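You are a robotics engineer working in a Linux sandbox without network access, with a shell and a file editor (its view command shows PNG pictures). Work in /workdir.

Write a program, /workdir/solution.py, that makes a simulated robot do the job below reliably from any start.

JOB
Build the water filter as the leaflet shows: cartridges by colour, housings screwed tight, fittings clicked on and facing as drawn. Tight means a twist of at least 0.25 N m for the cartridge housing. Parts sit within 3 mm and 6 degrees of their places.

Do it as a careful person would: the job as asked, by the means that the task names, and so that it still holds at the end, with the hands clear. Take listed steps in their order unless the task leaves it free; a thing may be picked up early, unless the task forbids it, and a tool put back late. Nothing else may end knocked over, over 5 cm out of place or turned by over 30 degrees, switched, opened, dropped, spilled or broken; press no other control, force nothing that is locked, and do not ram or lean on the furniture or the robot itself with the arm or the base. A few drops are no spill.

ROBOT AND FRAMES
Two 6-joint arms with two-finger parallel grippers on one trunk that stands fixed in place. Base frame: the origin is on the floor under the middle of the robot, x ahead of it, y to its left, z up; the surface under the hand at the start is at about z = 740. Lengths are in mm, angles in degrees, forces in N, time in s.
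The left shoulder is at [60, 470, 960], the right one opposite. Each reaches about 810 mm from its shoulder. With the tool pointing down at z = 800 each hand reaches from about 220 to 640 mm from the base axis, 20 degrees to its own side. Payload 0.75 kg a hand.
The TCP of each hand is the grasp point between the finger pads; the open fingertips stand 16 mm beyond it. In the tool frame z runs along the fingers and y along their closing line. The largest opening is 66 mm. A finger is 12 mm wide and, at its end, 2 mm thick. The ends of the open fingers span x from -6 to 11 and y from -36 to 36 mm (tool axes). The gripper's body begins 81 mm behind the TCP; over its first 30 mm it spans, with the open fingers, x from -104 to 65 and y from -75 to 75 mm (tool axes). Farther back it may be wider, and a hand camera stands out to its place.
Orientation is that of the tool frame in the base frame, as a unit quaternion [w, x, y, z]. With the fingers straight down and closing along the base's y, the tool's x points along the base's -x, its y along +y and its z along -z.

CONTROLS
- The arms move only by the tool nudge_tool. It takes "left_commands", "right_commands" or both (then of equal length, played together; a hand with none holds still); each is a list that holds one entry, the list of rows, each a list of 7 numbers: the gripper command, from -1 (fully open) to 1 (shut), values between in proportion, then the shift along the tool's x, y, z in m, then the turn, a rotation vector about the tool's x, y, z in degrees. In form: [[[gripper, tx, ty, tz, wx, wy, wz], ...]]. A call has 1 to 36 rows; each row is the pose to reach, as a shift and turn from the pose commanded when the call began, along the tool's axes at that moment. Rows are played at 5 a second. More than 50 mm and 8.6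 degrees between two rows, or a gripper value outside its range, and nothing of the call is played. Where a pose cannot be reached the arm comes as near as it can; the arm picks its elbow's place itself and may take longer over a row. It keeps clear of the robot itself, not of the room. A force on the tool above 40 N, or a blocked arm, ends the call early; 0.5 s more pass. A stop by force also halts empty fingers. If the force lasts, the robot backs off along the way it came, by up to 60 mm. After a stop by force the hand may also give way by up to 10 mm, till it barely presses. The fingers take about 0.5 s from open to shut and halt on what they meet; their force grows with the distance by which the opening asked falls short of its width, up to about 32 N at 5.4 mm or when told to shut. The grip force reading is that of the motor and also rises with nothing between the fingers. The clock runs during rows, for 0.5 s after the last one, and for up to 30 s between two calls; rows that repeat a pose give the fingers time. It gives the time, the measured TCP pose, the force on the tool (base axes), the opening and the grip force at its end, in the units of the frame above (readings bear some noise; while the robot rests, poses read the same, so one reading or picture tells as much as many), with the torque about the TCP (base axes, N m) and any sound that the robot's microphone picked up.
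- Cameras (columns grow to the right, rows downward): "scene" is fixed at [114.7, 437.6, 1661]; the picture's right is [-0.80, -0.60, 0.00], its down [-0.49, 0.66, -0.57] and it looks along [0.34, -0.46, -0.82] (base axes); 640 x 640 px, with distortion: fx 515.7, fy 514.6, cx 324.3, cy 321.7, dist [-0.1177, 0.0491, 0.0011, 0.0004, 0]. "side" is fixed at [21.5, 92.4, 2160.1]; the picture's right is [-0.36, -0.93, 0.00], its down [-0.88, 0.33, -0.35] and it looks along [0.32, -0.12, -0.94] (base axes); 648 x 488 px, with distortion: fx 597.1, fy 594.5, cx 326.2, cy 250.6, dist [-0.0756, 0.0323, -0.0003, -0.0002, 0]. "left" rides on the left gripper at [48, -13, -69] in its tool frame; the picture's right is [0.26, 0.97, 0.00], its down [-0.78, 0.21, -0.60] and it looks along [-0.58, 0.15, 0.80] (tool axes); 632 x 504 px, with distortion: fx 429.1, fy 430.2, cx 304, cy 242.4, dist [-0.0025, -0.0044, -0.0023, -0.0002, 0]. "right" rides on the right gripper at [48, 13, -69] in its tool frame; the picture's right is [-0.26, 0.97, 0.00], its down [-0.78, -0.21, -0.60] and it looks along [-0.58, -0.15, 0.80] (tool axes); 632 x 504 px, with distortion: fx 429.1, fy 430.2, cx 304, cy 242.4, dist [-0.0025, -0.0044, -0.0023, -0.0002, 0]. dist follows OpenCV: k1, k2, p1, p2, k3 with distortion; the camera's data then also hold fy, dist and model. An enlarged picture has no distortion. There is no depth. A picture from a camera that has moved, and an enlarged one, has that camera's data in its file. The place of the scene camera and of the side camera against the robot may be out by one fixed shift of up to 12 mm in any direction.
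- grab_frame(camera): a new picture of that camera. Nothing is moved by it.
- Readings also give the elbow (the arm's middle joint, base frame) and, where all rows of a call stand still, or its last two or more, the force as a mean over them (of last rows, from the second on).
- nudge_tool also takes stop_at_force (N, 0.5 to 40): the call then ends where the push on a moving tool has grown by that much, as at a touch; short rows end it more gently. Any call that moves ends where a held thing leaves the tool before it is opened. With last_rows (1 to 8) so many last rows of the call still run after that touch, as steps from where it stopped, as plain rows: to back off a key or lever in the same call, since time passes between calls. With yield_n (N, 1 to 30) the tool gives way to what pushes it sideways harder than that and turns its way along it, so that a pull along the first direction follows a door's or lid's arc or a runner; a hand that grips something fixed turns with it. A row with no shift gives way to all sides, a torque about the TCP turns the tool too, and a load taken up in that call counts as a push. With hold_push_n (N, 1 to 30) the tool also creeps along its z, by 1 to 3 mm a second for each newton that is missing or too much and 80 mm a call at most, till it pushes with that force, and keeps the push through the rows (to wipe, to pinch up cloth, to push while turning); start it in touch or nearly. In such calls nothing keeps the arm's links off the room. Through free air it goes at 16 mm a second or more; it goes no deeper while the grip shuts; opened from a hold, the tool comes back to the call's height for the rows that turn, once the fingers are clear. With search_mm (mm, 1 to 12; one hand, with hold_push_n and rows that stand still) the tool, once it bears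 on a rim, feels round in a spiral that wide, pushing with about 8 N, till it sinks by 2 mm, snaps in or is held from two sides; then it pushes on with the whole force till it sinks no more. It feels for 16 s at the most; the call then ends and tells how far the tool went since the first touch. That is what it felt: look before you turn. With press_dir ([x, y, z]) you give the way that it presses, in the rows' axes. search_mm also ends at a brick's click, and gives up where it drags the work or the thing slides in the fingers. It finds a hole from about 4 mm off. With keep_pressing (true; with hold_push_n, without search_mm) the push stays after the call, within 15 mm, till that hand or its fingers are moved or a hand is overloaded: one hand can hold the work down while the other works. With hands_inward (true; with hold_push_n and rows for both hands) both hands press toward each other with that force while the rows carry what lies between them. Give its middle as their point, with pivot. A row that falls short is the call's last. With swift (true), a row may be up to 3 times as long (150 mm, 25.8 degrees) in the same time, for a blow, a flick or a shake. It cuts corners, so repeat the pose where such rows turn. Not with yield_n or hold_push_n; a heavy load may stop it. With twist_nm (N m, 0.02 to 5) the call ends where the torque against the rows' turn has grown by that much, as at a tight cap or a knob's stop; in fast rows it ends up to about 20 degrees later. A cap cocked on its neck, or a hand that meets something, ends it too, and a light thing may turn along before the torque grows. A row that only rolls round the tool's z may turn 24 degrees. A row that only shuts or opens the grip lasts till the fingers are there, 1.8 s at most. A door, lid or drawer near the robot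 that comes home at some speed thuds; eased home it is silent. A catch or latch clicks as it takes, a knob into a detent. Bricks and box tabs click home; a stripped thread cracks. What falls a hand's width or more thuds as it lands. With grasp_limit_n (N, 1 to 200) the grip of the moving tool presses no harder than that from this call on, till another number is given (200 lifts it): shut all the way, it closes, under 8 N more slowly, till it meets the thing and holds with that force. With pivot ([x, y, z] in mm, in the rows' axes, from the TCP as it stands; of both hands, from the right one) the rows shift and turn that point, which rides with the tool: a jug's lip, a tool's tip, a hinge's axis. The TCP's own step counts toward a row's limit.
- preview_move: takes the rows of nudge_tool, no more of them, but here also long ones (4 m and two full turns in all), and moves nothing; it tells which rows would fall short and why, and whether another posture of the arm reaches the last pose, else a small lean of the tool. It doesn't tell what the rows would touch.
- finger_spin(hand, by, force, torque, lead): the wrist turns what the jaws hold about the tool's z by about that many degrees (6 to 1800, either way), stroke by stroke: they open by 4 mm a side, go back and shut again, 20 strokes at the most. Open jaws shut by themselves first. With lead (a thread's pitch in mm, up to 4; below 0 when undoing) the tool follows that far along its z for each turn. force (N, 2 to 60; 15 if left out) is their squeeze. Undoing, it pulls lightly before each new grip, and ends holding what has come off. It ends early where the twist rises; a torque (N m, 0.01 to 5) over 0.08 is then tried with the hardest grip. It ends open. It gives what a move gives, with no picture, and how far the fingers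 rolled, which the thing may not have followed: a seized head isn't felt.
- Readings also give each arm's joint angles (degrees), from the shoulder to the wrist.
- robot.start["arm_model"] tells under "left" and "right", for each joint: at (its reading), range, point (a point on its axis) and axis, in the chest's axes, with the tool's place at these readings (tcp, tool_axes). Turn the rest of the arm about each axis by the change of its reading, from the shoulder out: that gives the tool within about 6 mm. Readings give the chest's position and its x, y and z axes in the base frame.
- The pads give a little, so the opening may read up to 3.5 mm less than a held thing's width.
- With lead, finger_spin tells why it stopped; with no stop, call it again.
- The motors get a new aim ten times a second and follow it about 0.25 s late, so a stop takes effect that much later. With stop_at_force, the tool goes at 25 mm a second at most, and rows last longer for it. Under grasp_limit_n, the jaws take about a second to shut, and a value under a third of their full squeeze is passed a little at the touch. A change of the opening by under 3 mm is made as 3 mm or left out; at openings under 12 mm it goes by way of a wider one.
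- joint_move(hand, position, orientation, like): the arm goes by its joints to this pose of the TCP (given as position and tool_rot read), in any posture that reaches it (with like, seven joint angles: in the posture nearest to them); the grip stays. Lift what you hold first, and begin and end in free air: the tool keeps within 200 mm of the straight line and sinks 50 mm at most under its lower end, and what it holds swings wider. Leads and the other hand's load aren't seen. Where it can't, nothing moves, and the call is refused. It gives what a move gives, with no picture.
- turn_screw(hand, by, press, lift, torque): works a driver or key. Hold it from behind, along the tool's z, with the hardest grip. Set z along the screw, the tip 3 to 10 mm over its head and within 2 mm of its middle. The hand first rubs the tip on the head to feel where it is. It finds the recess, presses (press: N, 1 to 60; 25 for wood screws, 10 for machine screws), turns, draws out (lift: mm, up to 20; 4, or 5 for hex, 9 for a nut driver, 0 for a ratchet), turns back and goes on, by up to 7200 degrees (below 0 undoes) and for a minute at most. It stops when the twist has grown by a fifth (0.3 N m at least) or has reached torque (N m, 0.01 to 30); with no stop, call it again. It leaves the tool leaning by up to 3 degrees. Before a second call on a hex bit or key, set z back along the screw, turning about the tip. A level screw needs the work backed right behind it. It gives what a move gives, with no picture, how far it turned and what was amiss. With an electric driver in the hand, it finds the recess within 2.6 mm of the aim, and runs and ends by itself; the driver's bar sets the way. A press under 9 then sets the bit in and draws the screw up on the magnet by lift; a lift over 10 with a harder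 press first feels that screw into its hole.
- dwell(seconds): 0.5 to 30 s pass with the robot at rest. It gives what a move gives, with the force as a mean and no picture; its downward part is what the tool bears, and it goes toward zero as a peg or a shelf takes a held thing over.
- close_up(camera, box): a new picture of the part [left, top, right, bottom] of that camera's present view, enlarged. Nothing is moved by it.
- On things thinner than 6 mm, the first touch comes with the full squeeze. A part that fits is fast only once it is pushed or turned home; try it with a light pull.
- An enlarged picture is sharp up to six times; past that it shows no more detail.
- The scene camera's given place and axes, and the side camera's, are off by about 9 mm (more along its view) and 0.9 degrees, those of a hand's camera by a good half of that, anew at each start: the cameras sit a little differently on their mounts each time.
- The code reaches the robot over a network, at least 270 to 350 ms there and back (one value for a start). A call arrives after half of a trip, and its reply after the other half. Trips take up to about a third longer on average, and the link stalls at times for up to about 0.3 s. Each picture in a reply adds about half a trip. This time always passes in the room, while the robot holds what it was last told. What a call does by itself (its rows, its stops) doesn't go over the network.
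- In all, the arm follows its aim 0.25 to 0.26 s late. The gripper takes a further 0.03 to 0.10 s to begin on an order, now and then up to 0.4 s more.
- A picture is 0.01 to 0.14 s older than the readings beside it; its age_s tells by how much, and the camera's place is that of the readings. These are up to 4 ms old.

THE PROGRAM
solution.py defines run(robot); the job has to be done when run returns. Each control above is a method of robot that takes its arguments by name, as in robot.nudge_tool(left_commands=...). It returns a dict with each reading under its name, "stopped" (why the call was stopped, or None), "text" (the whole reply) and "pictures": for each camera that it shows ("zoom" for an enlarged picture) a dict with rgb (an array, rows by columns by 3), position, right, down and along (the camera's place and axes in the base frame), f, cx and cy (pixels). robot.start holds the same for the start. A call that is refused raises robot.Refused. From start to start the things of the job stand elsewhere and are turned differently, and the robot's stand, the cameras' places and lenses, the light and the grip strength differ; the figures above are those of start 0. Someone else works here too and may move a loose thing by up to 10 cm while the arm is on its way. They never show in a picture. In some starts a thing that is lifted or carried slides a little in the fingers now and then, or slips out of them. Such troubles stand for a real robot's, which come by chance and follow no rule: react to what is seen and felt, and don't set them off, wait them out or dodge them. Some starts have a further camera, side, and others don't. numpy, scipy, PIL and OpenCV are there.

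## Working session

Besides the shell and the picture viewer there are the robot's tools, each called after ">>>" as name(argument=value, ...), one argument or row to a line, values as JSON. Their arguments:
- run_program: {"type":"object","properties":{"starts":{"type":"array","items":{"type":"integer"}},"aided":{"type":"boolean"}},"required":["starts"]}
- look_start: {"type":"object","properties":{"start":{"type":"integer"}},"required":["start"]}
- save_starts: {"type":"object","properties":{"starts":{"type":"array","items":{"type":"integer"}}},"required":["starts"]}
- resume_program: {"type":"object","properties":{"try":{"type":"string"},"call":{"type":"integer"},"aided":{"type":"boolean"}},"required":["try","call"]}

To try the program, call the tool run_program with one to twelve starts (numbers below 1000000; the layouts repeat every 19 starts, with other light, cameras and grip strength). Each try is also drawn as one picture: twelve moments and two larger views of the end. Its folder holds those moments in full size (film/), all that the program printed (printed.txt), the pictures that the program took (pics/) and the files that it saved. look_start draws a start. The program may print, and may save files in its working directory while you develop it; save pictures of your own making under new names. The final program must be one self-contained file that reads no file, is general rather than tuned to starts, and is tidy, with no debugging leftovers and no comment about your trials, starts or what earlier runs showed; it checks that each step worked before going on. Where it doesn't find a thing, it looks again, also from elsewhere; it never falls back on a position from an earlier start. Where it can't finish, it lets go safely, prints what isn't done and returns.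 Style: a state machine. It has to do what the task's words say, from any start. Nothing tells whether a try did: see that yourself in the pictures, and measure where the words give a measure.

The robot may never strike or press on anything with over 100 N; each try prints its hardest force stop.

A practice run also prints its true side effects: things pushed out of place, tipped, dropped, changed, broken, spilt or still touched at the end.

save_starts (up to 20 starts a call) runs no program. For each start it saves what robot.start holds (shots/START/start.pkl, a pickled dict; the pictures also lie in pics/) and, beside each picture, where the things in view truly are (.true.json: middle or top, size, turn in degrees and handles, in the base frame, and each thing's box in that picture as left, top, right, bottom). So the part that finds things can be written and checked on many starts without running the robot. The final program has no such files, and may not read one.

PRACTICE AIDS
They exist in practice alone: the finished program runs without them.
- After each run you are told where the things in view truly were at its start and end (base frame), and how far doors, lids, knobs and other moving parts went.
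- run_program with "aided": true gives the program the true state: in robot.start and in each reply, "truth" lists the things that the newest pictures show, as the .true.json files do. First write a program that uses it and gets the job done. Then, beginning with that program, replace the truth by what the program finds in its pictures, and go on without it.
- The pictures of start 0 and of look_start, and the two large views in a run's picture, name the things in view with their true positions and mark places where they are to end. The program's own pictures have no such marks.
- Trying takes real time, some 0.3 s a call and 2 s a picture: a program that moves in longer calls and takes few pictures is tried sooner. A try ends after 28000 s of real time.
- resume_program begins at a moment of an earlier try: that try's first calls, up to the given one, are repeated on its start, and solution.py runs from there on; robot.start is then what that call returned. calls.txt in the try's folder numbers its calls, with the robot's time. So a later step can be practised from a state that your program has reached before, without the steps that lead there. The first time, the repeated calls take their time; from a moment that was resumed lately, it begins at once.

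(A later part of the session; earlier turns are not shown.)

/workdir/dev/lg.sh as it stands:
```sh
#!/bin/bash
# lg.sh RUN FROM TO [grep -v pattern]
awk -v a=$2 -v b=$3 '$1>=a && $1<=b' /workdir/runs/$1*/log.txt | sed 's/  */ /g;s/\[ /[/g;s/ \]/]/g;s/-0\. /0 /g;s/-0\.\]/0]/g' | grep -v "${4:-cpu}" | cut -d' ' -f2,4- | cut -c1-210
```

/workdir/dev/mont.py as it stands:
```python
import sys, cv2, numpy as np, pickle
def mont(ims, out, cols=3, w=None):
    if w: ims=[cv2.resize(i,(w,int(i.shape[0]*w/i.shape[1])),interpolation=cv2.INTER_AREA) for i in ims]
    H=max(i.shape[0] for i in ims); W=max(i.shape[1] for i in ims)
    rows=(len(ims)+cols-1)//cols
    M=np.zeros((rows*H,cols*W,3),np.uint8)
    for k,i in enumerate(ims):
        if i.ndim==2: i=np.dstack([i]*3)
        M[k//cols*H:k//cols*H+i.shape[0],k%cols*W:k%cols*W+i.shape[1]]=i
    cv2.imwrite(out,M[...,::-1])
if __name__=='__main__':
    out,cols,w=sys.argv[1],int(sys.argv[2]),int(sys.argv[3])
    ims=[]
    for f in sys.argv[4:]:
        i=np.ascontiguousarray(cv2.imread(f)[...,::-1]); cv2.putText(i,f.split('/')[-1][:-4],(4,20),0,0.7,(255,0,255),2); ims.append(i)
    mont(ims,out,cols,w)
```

View /workdir/v/a.png

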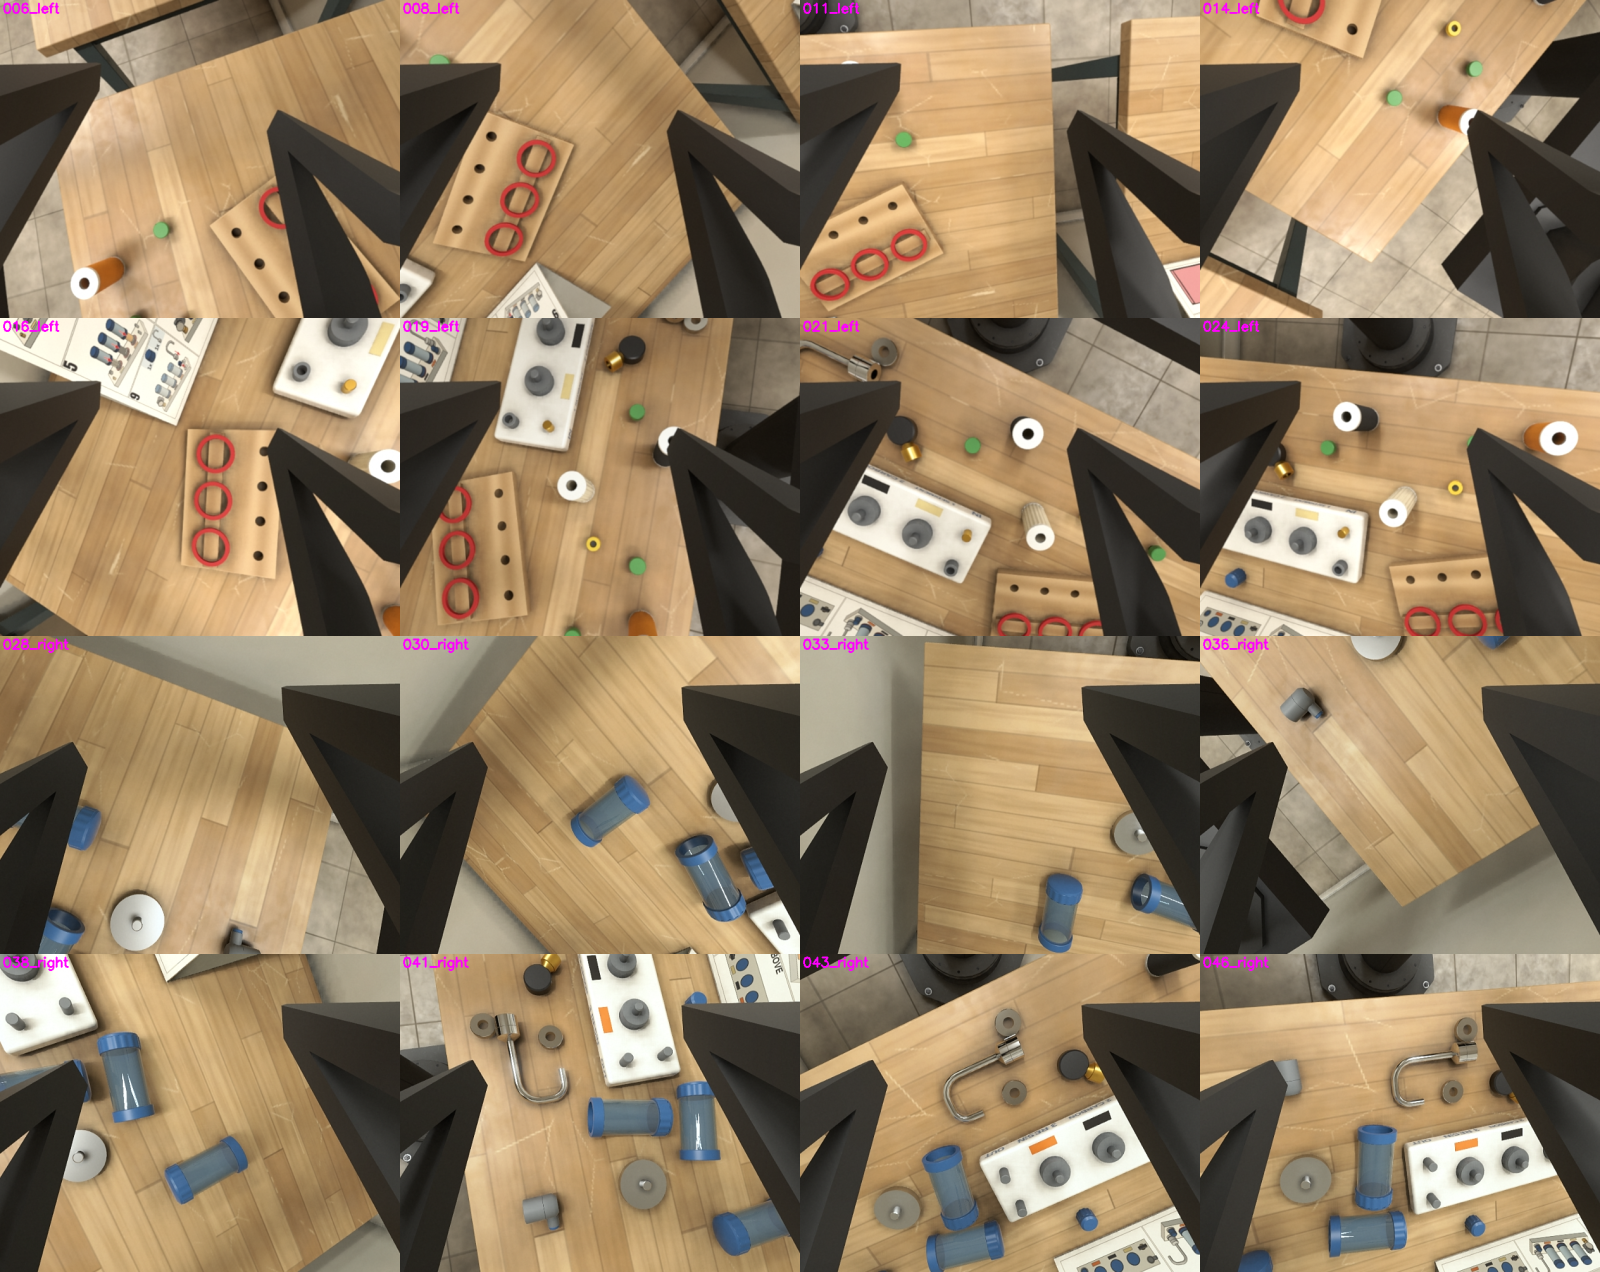

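```bash
cd /workdir; d=runs/059_start117; n=$(grep "TRANSFER faucet" $d/log.txt | head -1 | awk '{print $1}'); awk -v a=$n '$1>=a' $d/log.txt | sed 's/  */ /g;s/\[ /[/g;s/ \]/]/g;s/-0\. /0 /g;s/-0\.\]/0]/g' | grep -v cpu | cut -c1-170 | awk '/TRANSFER faucet/{p=1} /TRANSFER [^f]/{p=0} p' | head -150
```

```text
1077 2426 TRANSFER faucet right from [396. -236. 751.] tilt 97 at 16 lean 47 w 32.0 -> STAND [510. -295. 750.] tilt 0 lean 50 cost 10.8
1078 2447 jaws 44 -> 43.9 [-0.3 -1.5 3.8]
1080 2451 observe faucet q0.60 s0.75 n5 [-0.9 -1.2 -0.5 0. 0. 1.]
1083 2459 jaws 0 -> 31.2 [-0.2 0.3 0.2]
1086 2461 load faucet q0.81 s0.42 [0.6 0.1 0 0 0.1 0.3] w 31.2
1089 2468 load faucet q0.85 s0.43 [0. -0.3 0 -0.3 0.3 0] w 31.2
1089 2468 host stand q0.90 s0.17 n1 [-1. -1.2 0.6 0 0. 0]
1089 2468 rel [-0.4 -0.2 38.6 -0.3 0.3 0.]
1091 2472 bring [0. 0. 20.3] miss [1.5 0.1 -1.3 0.1 0 0.1] n 2
1093 2472 load faucet q0.84 s0.43 [0.1 -0.1 0.1 0. -0.1 0.] w 31.2
1093 2472 host stand q1.00 s0.27 n1 [-1.3 -0.4 0.6 0 0.1 0]
1093 2472 rel [1.8 -0.8 19. 0.1 -0.1 0.1]
1094 2475 bring [0. 0. 17.8] miss [0.3 1. -0.7 0.2 0. 0] n 1
1095 2476 lower 11.6 F0.0 [-0.4 -0.1 11.3 0.1 -0.2 -0.1] F [2.1 1.4 1.5] w 31.2
1096 2478 lower 6.1 F0.0 [-0.5 0 6.5 0 0.1 -0.1] F [-5.4 -3. 2.6] w 31.2
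1097 2479 lower 0.6 F0.0 [-0.3 0.1 0.2 0. 0.1 -0.2] F [-5.1 -4.2 2.6] w 31.2
1098 2481 lower -2.0 F0.0 [-0.1 0.4 0.1 0.1 0 -0.2] F [-4.4 -2.8 3.9] w 31.2
1100 2483 jaws 44 -> 44.2 [0.2 0. 0.3]
1103 2490 jaws 66.0 -> 66.0 [-0.2 0.9 2.5]
1110 2508 PIN faucet q0.77 s4.00 [0.6 0.6 0.9 0.4 0.1 28.3]
1110 2508 TRANSFER faucet right from [535. -282. 817.] tilt 0 at 40 lean 30 w 10.8 -> SEAT [574. -101. 779.] tilt 0 lean 30 cost 1.9
1111 2514 jaws 23 -> 22.8 [-0.9 0 0.]
1114 2525 observe faucet q0.84 s0.61 n0 [-0.9 -0.7 0. 0. 0.6 0]
1117 2532 jaws 0 -> 9.8 [0.5 0.1 1.7]
1121 2535 load faucet q0.00 s0.00 [0. 0. 0. 0. 0. 0.] w 9.8
1125 2546 load faucet q0.00 s0.00 [0. 0. 0. 0. 0. 0.] w 9.8
1125 2546 host base q0.76 s0.06 n1 [0.5 -0.2 0.1 0 0. 0]
1125 2546 rel [1.2 2.6 40.3 0 -0.3 0.1]
1127 2550 MISHAP mount the hand is held up
1127 2550 RECOVER
1133 2564 load faucet q0.00 s0.00 [0. 0. 0. 0. 0. 0.] w 9.8
1133 2564 host stand q0.00 s0.00 n1 [0. 0. 0. 0. 0. 0.]
1133 2564 rel [-6. -2.6 34.8 -0.2 1.2 -0.3]
1135 2568 MISHAP set_down the hand is held up
1135 2568 RECOVER
1140 2573 load faucet q0.00 s0.00 [0. 0. 0. 0. 0. 0.] w 9.8
1140 2573 host stand q0.00 s0.00 n1 [0. 0. 0. 0. 0. 0.]
1140 2573 rel [-1.5 0.1 30.8 -0.4 0.4 0.2]
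1145 2582 bring [0. 0. 20.3] miss [-2.5 -0.7 -1.6 -0.3 0.4 -0.1] n 5
1147 2582 load faucet q0.00 s0.00 [0. 0. 0. 0. 0. 0.] w 9.8
1147 2582 host stand q0.00 s0.00 n1 [0. 0. 0. 0. 0. 0.]
1147 2582 rel [-2.5 -0.7 18.7 -0.3 0.4 -0.1]
1148 2585 bring [0. 0. 17.8] miss [-0.6 0.1 0 -0.3 0.3 0.1] n 1
1149 2587 lower 12.3 F0.0 [0.2 0.3 15.8 0 0.2 -0.2] F [-0.8 -1.5 8.2] w 9.8
1152 2588 load faucet q0.00 s0.00 [0. 0. 0. 0. 0. 0.] w 9.8
1152 2588 host stand q0.00 s0.00 n1 [0. 0. 0. 0. 0. 0.]
1152 2588 rel [-1.1 -0.3 19. -0.1 0.4 -0.1]
1152 2588 bring [0. 0. 17.8] miss [-1.1 -0.3 1.2 -0.1 0.4 -0.1] n 0
1153 2590 lower 13.5 F0.0 [-0.2 0.1 14.9 0.1 0.2 0] F [-0.2 -0.5 6.1] w 9.8
1154 2592 lower 8.0 F0.0 [0.3 0.1 14.7 0.4 0.1 -0.3] F [-2.2 -1.8 11.3] w 9.8
1157 2593 load faucet q0.00 s0.00 [0. 0. 0. 0. 0. 0.] w 9.8
1157 2593 host stand q0.00 s0.00 n1 [0. 0. 0. 0. 0. 0.]
1157 2593 rel [1.3 0.4 22.1 0.1 0 0.2]
1158 2596 bring [0. 0. 17.8] miss [1.7 -0.3 0.7 0.2 -0.4 0.] n 1
1159 2597 lower 13.0 F0.0 [0.8 -0.2 15.3 0.1 -0.2 -0.1] F [3.7 -2.2 8.] w 9.8
1160 2599 lower 7.5 F0.0 [1.7 0 14.9 0.2 -0.4 -0.4] F [0.3 -1.8 12.] w 9.8
1161 2611 !! the right tool went since the first touch: [-1.7, 9.6, -0.4]
1162 2613 !! stopped in row 2 (right hand): the force on the tool changed by as much as was asked; the commanded pose now lies on the row's line, as far along as the tool
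1162 2613 SEEK [-1.6 9.6 -0.8]
1165 2614 load faucet q0.00 s0.00 [0. 0. 0. 0. 0. 0.] w 9.8
1165 2614 host stand q0.00 s0.00 n1 [0. 0. 0. 0. 0. 0.]
1165 2614 rel [-4.4 0.1 16. -0.4 1.2 0]
1167 2618 bring [0. 0. 17.8] miss [0.8 -1.1 -1.1 -0.2 -0.2 -0.1] n 2
1168 2620 lower 11.2 F0.0 [1. -1.2 15.3 -0.1 -0.4 -0.3] F [3.6 -2.6 7.5] w 9.8
1171 2621 load faucet q0.00 s0.00 [0. 0. 0. 0. 0. 0.] w 9.8
1171 2621 host stand q0.00 s0.00 n1 [0. 0. 0. 0. 0. 0.]
1171 2621 rel [1.9 -0.1 21.1 0.1 -0.3 0.2]
1172 2624 bring [1.5 0. 17.8] miss [0.6 -0.9 0.8 0. -0.1 0.2] n 1
1173 2625 lower 13.1 F0.0 [0.2 -1. 14.7 -0.1 -0.1 0] F [2.9 -2.3 5.7] w 9.8
1174 2627 lower 7.6 F0.0 [1.1 -0.5 14.8 0.1 -0.3 -0.1] F [0.5 -1.2 9.3] w 9.8
1177 2628 load faucet q0.00 s0.00 [0. 0. 0. 0. 0. 0.] w 9.8
1177 2628 host stand q0.00 s0.00 n1 [0. 0. 0. 0. 0. 0.]
1177 2628 rel [0.2 -0.1 23.8 -0.1 -0.5 0.2]
1178 2631 bring [-0.7 1.3 17.8] miss [1.2 0.2 0.2 -0.1 -0.1 -0.2] n 1
1179 2632 lower 12.5 F0.0 [0.7 -0.4 14.6 0.1 -0.1 -0.3] F [1.7 -0.8 4.1] w 9.8
1180 2633 lower 7.0 F0.0 [1.4 0 14.5 0.3 -0.3 -0.2] F [-2.9 -3.9 11.1] w 9.8
1181 2646 !! the right tool went since the first touch: [-2.0, 10.4, -0.6]
1182 2647 !! stopped in row 2 (right hand): the force on the tool changed by as much as was asked; the commanded pose now lies on the row's line, as far along as the tool
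1182 2647 SEEK [-2.3 10.7 -0.7]
1185 2649 load faucet q0.00 s0.00 [0. 0. 0. 0. 0. 0.] w 9.8
1185 2649 host stand q0.00 s0.00 n1 [0. 0. 0. 0. 0. 0.]
1185 2649 rel [-1.2 0.9 18. -0.1 0.9 0.2]
1186 2651 bring [-0.8 -1.3 17.8] miss [-0.5 0.6 0.3 -0.2 -0.3 0.2] n 1
1187 2652 lower 12.6 F0.0 [0.6 0.2 14.7 0.1 0. -0.2] F [-7.3 -0.6 4.6] w 9.8
1188 2654 lower 7.1 F0.0 [1.6 -0.3 14.4 0.6 -0.1 -0.5] F [-0.5 -1.6 12.1] w 9.8
1191 2655 load faucet q0.00 s0.00 [0. 0. 0. 0. 0. 0.] w 9.8
1191 2655 host stand q0.00 s0.00 n1 [0. 0. 0. 0. 0. 0.]
1191 2655 rel [-0.6 -2.6 18.5 -0.1 0.1 0.3]
1195 2663 bring [0.8 1.3 17.8] miss [0.5 0.9 0.6 0. -0.1 0.1] n 4
1196 2665 lower 12.9 F0.0 [0.6 1. 14.8 0.3 -0.1 -0.1] F [3.2 -0.7 6.4] w 9.8
1197 2666 lower 7.4 F0.0 [0.9 1.1 14.6 0.5 0 -0.4] F [-4.4 -2.7 11.5] w 9.8
1200 2668 load faucet q0.00 s0.00 [0. 0. 0. 0. 0. 0.] w 9.8
1200 2668 host stand q0.00 s0.00 n1 [0. 0. 0. 0. 0. 0.]
1200 2668 rel [-1.1 1.8 21.9 0.3 0.1 -0.1]
1201 2670 bring [-1.5 0. 17.8] miss [0.1 1.4 0.9 0. -0.2 0] n 1
1202 2671 lower 13.2 F0.0 [0.1 1. 15.2 0. -0.1 -0.1] F [1.5 -0.4 3.5] w 9.8
1203 2673 lower 7.7 F0.0 [0.5 0.9 15. 0.2 0. -0.4] F [-2.6 -0.3 10.8] w 9.8
1204 2684 !! the right tool went since the first touch: [-0.8, 9.6, -0.6]
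1205 2686 !! stopped in row 2 (right hand): the force on the tool changed by as much as was asked; the commanded pose now lies on the row's line, as far along as the tool
1205 2686 SEEK [0.5 9.7 -1.]
1208 2687 load faucet q0.00 s0.00 [0. 0. 0. 0. 0. 0.] w 9.8
1208 2687 host stand q0.00 s0.00 n1 [0. 0. 0. 0. 0. 0.]
1208 2687 rel [-3.8 0.1 16.9 -0.2 1.2 0.4]
1209 2690 bring [0.8 -1.3 17.8] miss [0.6 -1.5 0.5 -0.3 -0.2 -0.2] n 1
1210 2691 lower 12.8 F0.0 [2.5 -0.7 14.9 -0.1 -0.1 -0.1] F [-9.5 -2.8 4.5] w 9.8
1211 2693 lower 7.3 F0.0 [3.4 -0.5 14.1 0.4 -0.3 -0.9] F [2.8 -4.4 16.7] w 9.8
1214 2694 load faucet q0.00 s0.00 [0. 0. 0. 0. 0. 0.] w 9.8
1214 2694 host stand q0.00 s0.00 n1 [0. 0. 0. 0. 0. 0.]
1214 2694 rel [-0.2 -2.3 18.4 -0.1 0.1 0.]
1214 2694 MISHAP set_down the faucet does not go on
1214 2694 RECOVER
1218 2700 load faucet q0.38/0.95 s0.07 [0.1 0 -24.3 0.3 0.5 0.5] w 9.8
1218 2700 host stand q0.00 s0.00 n1 [0. 0. 0. 0. 0. 0.]
1218 2700 rel [0. 0.9 15.2 0.1 0.7 0.6]
1219 2707 bring [0. 0. 20.3] miss [-0.4 -0.6 -0.8 0.1 -0.1 -0.1] n 1
1221 2707 load faucet q0.33/0.77 s0.35 [-0.9 -4.4 0.2 0.5 -0.5 -1.4] w 9.8
1221 2707 host stand q0.59 s0.17 n4 [7.2 -16.5 0.1 0. 0. 2.]
1221 2707 rel [-8.5 11.6 19.7 0.6 -0.6 -3.5]
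1222 2711 bring [0. 0. 17.8] miss [-0.2 -0.7 1.6 0. -0.1 -0.2] n 1
1223 2712 lower 13.9 F0.0 [-1. 0.8 15.2 0.2 0.3 -0.2] F [-6.7 -1.6 0.8] w 9.8
1224 2713 lower 8.4 F0.0 [-1.1 1.2 9.1 0.2 0.5 -0.2] F [0.7 0. 0.9] w 9.8
1225 2715 lower 2.9 F0.0 [0.7 1.6 6.2 0.3 0. -0.1] F [0.1 -0.4 5.7] w 9.8
1227 2718 jaws 23 -> 22.8 [-0.1 -0.4 -0.1]
1230 2724 jaws 66.0 -> 65.5 [0.5 -1. 1.9]
1237 2740 PIN faucet q0.25 s3.96 [-1.2 -0.3 2. 3.4 4.1 -109.9]
1237 2740 MISHAP set_down the faucet is not on its pin
1237 2740 RECOVER
1243 2758 locate q0.76 s0.54 [0.1 0.8 0.7 0.1 0.1 0] 
1243 2758 SEARCH
1252 2782 locate q0.00 s0.00 [0. 0. 0. 0. 0. 0.] 
1252 2782 find [('faucet', [545.0, -375.0, 752.0])]
1252 2782 TRANSFER faucet right from [545. -375. 752.] tilt 97 at 40 lean 47 w 10.8 -> STAND [512. -301. 750.] tilt 0 lean 50 cost 10.3
1253 2811 jaws 23 -> 22.6 [0.7 1.3 3.7]
1255 2816 observe faucet q0.61 s0.49 n5 [-0.2 -1.7 -0.2 0 0 -0.4]
1258 2824 jaws 0 -> 9.8 [0.2 0.2 0.3]
1261 2826 load faucet q0.93 s0.22 [0 0. -0.6 -0.2 -0.2 -0.3] w 9.8
1263 2834 load faucet q0.61/0.87 s0.45 [1.1 -1.5 -0.9 -2.5 -0.9 0] w 9.8
1263 2834 host stand q0.00 s0.00 n1 [0. 0. 0. 0. 0. 0.]
1263 2834 rel [0.9 0.3 36.7 -2.5 -0.9 -0.3]
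1265 2840 bring [0. 0. 20.3] miss [-0.1 -0.3 0 0 -0.1 -0.2] n 2
1266 2840 load faucet q0.80/0.84 s0.36 [-0.6 -0.4 0 -0.4 0.4 -0.2] w 9.8
1266 2840 host stand q0.00 s0.00 n1 [0. 0. 0. 0. 0. 0.]
1266 2840 rel [-0.7 -0.7 20.3 -0.4 0.3 -0.4]
1267 2843 bring [0. 0. 17.8] miss [-1.3 0.3 0.4 -0.1 0.1 0.1] n 1
1268 2844 lower 12.7 F0.0 [1.2 0.8 18.3 0.1 0 -0.2] F [-8.2 -0.7 8.2] w 9.8
1270 2846 load faucet q0.72/0.82 s0.41 [-0.6 1.3 1.1 2.1 1.3 0.6] w 9.8
1270 2846 host stand q0.00 s0.00 n1 [0. 0. 0. 0. 0. 0.]
1270 2846 rel [-0.6 0.4 22.7 2.2 1. 0.5]
1271 2849 bring [0. 0. 17.8] miss [0.6 -0.3 1.2 -0.1 -0.1 -0.1] n 1
1272 2851 lower 13.5 F0.0 [2.2 0.1 16.1 0. -0.3 -0.3] F [-4.1 -0.9 3.8] w 9.8
```

```bash
cd /workdir; d=runs/059_start117; python3 dev/mont.py v/a.png 4 400 $d/p1114obs* $d/p1121look* $d/p1125look* $d/p1133look* $d/p1218look* $d/p1221look* $d/p1263look* $d/p1266look* $d/film/11*; ls $d/pics | awk -F_ '$1>1113 && $1<1127' | tr '\n' ' '; awk '$1>=1272' $d/log.txt | grep -E "TRANSFER|MISHAP|find|SEARCH|PIN" | sed 's/  */ /g' | cut -c1-170
```

```text
1116_right.json 1116_right.png 1119_right.json 1119_right.png 1294 2891 PIN faucet q0.77 s4.00 [ 0.7 0.6 2. -8.5 -2.9 179.3]
1294 2891 TRANSFER faucet right from [ 478. -303. 815.] tilt 6 at 40 lean 30 w 10.8 -> SEAT [ 574. -101. 779.] tilt 0 lean 30 cost 2.0
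1345 2983 PIN faucet q0.38 s3.90 [ 0.8 -1.1 -1. -0.7 -1.3 -24.7]
1345 2983 MISHAP check the faucet is not on its pin
1350 2998 SEARCH
1416 3171 find [('faucet', None)]
1416 3171 MISHAP search the faucet is not found
1422 3219 SEARCH
1520 3454 find [('faucet', None)]
1520 3454 MISHAP search the faucet is not found
1525 3496 SEARCH
1623 3738 find [('faucet', None)]
1623 3738 MISHAP search the faucet is not found
1629 3782 SEARCH
1727 4012 find [('faucet', None)]
1727 4012 MISHAP search the faucet is not found
1732 4054 SEARCH
1830 4296 find [('faucet', None)]
1830 4296 MISHAP search the faucet is not found
```

View /workdir/v/a.png

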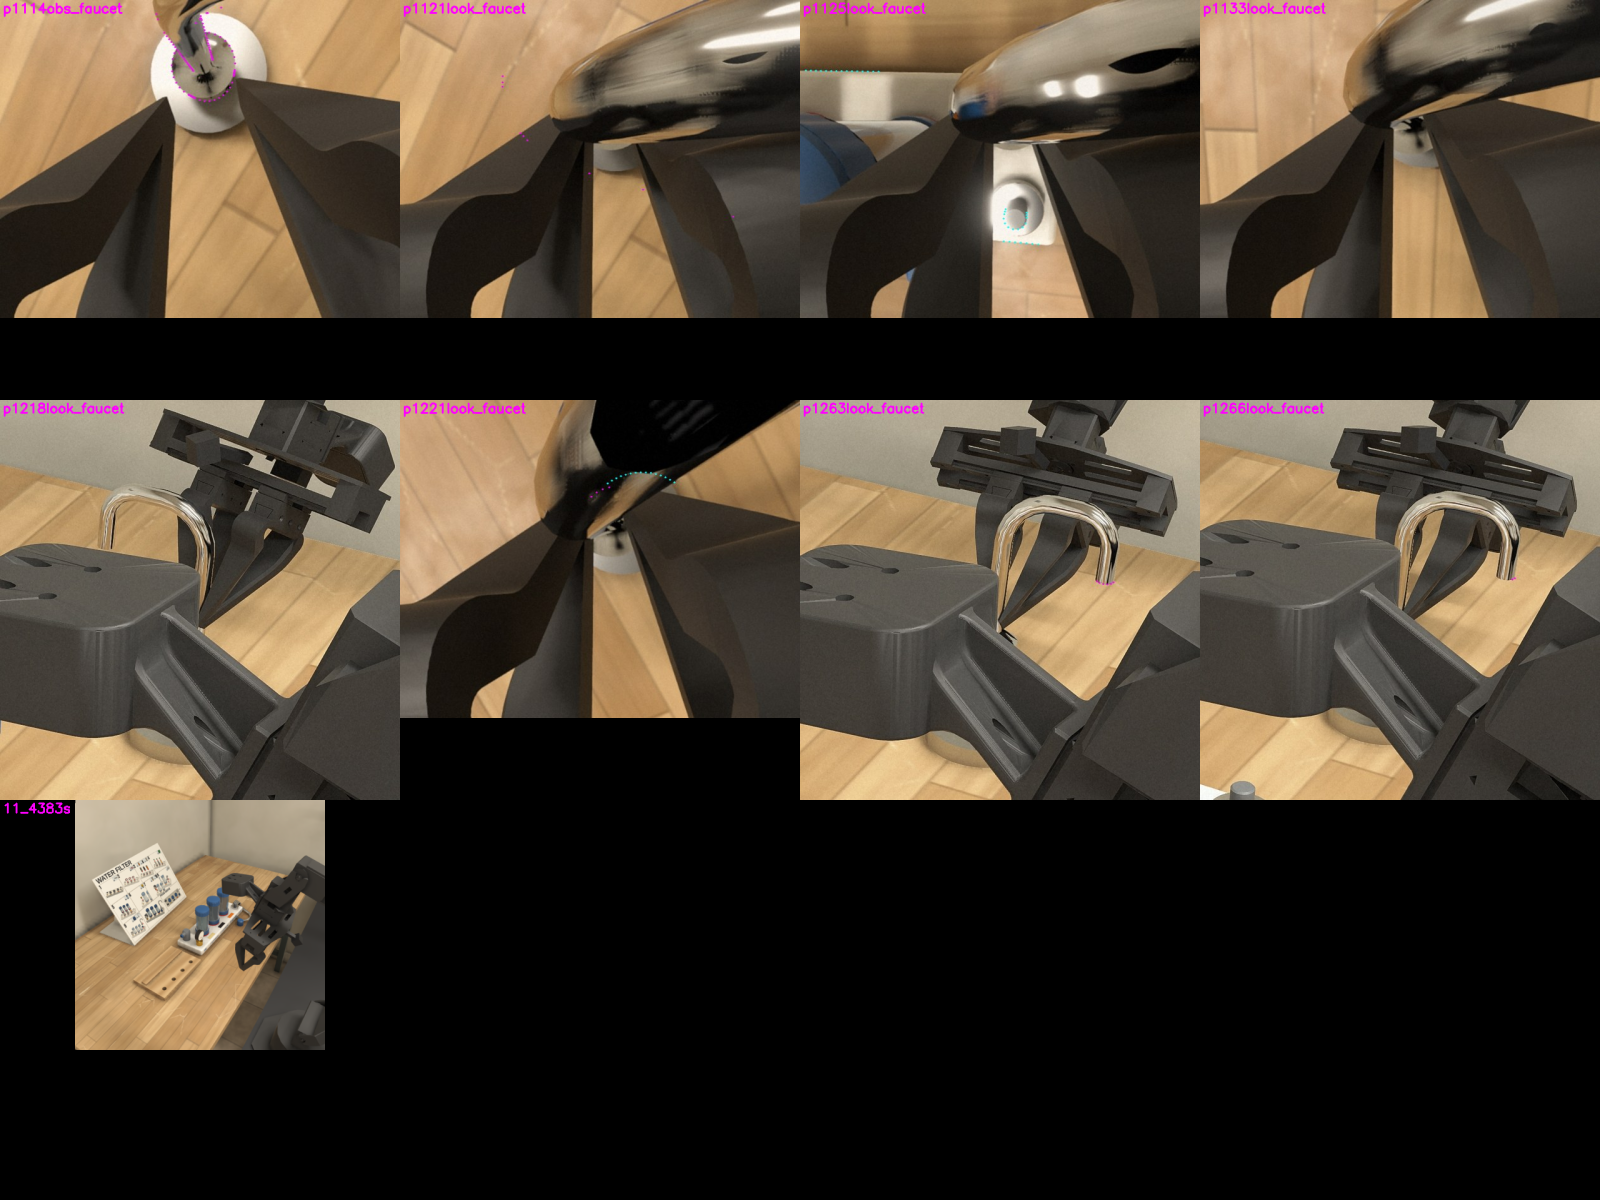

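```bash
cd /workdir; d=runs/059_start117; dev/lg.sh 059_start117 1294 1346 | cut -c1-130; ls $d | grep -E "^p13[0-5]" | tr '\n' ' '; python3 dev/mont.py v/a.png 2 800 $d/p1345pin* $d/film/11* $(ls $d/p13[0-3]*look_faucet.jpg | head -3 | tail -1) $(ls $d/p13[0-3]*look_faucet.jpg | tail -1)
```

```text
2891 faucet q0.77 s4.00 [0.7 0.6 2. -8.5 -2.9 179.3]
2891 faucet right from [478. -303. 815.] tilt 6 at 40 lean 30 w 10.8 -> SEAT [574. -101. 779.] tilt 0 lean 30 cost 2.0
2896 23 -> 22.8 [0 -0.1 -0.7]
2900 faucet q0.81 s0.58 n0 [0 0.7 0.8 -0.1 0.1 0]
2912 0 -> 9.8 [-0.2 -0.7 -0.3]
2916 faucet q0.00 s0.00 [0. 0. 0. 0. 0. 0.] w 9.8
2922 faucet q0.00 s0.00 [0. 0. 0. 0. 0. 0.] w 9.8
2922 base q0.79 s0.05 n1 [0 0.1 -0.1 0. 0. 0.]
2922 [-2.5 1.2 38.6 -0.1 0.3 0.1]
2927 [0. 0. 20.8] miss [-0.2 0.3 0.1 0.1 0.1 -0.2] n 2
2927 faucet q0.00 s0.00 [0. 0. 0. 0. 0. 0.] w 9.8
2927 base q0.80 s0.06 n1 [0.2 -0.1 0.2 -0.1 0. 0]
2927 [-0.3 0.4 20.5 0.2 0. -0.1]
2934 [0. 0. 18.3] miss [0.5 1.7 1.8 0 0. -0.1] n 3
2935 14.6 F0.0 [1.2 0.4 14.9 -0.1 0.1 -0.1] F [0.7 1.4 4.] w 9.8
2936 9.1 F0.0 [2.8 0.8 15.1 0.1 -0.2 -0.1] F [0.2 2.2 6.4] w 9.8
2938 faucet q0.00 s0.00 [0. 0. 0. 0. 0. 0.] w 9.8
2938 base q0.80 s0.06 n1 [0.2 0. -0.2 0.1 0. 0.1]
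2938 [-0.2 -0.2 23.5 -0.2 0.3 -0.4]
2940 [0. 0. 18.3] miss [0.2 1. 1.1 -0.1 0.1 0.2] n 1
2942 13.9 F0.0 [0.7 1. 15.5 -0.1 0.1 0.2] F [-0.3 1. 3.8] w 9.8
2943 8.4 F0.0 [2.6 1.6 14.9 0.2 -0.4 0.3] F [0.2 1. 6.2] w 9.8
2944 faucet q0.00 s0.00 [0. 0. 0. 0. 0. 0.] w 9.8
2944 base q0.82 s0.05 n1 [0.2 0.1 -0.1 0. 0. 0.]
2944 [0.1 0.3 22.9 0.1 0 0.2]
2947 [0. 0. 18.3] miss [1.3 0.1 -1.1 -0.1 0. -0.1] n 1
2949 11.7 F0.0 [1.8 0.5 12.2 -0.1 -0.1 0.] F [2.5 2.5 2.2] w 9.8
2950 6.2 F0.0 [1.8 0 7.7 -0.1 0 -0.1] F [2.4 2.4 1.9] w 9.8
2951 0.7 F0.0 [1.2 0.6 3.1 -0.1 -0.2 0.1] F [-2.5 -1.4 12.9] w 9.8
2953 -2.0 F0.0 [1.3 0.6 3. -0.1 -0.3 0.1] F [-4. -2.5 12.2] w 9.8
2956 23 -> 22.8 [-0.1 -0.2 0.1]
2964 66.0 -> 66.0 [-0.2 0 0.2]
2983 q0.83 s0.80 [0.8 1.1 -0.3 0.1 -0.2 0.] 
2983 faucet q0.38 s3.90 [0.8 -1.1 -1. -0.7 -1.3 -24.7]
2983 check the faucet is not on its pin
2983
p1307look_faucet.jpg p1310look_faucet.jpg p1314look_faucet.jpg p1322look_faucet.jpg p1328look_faucet.jpg p1345pin_faucet.jpg 
```

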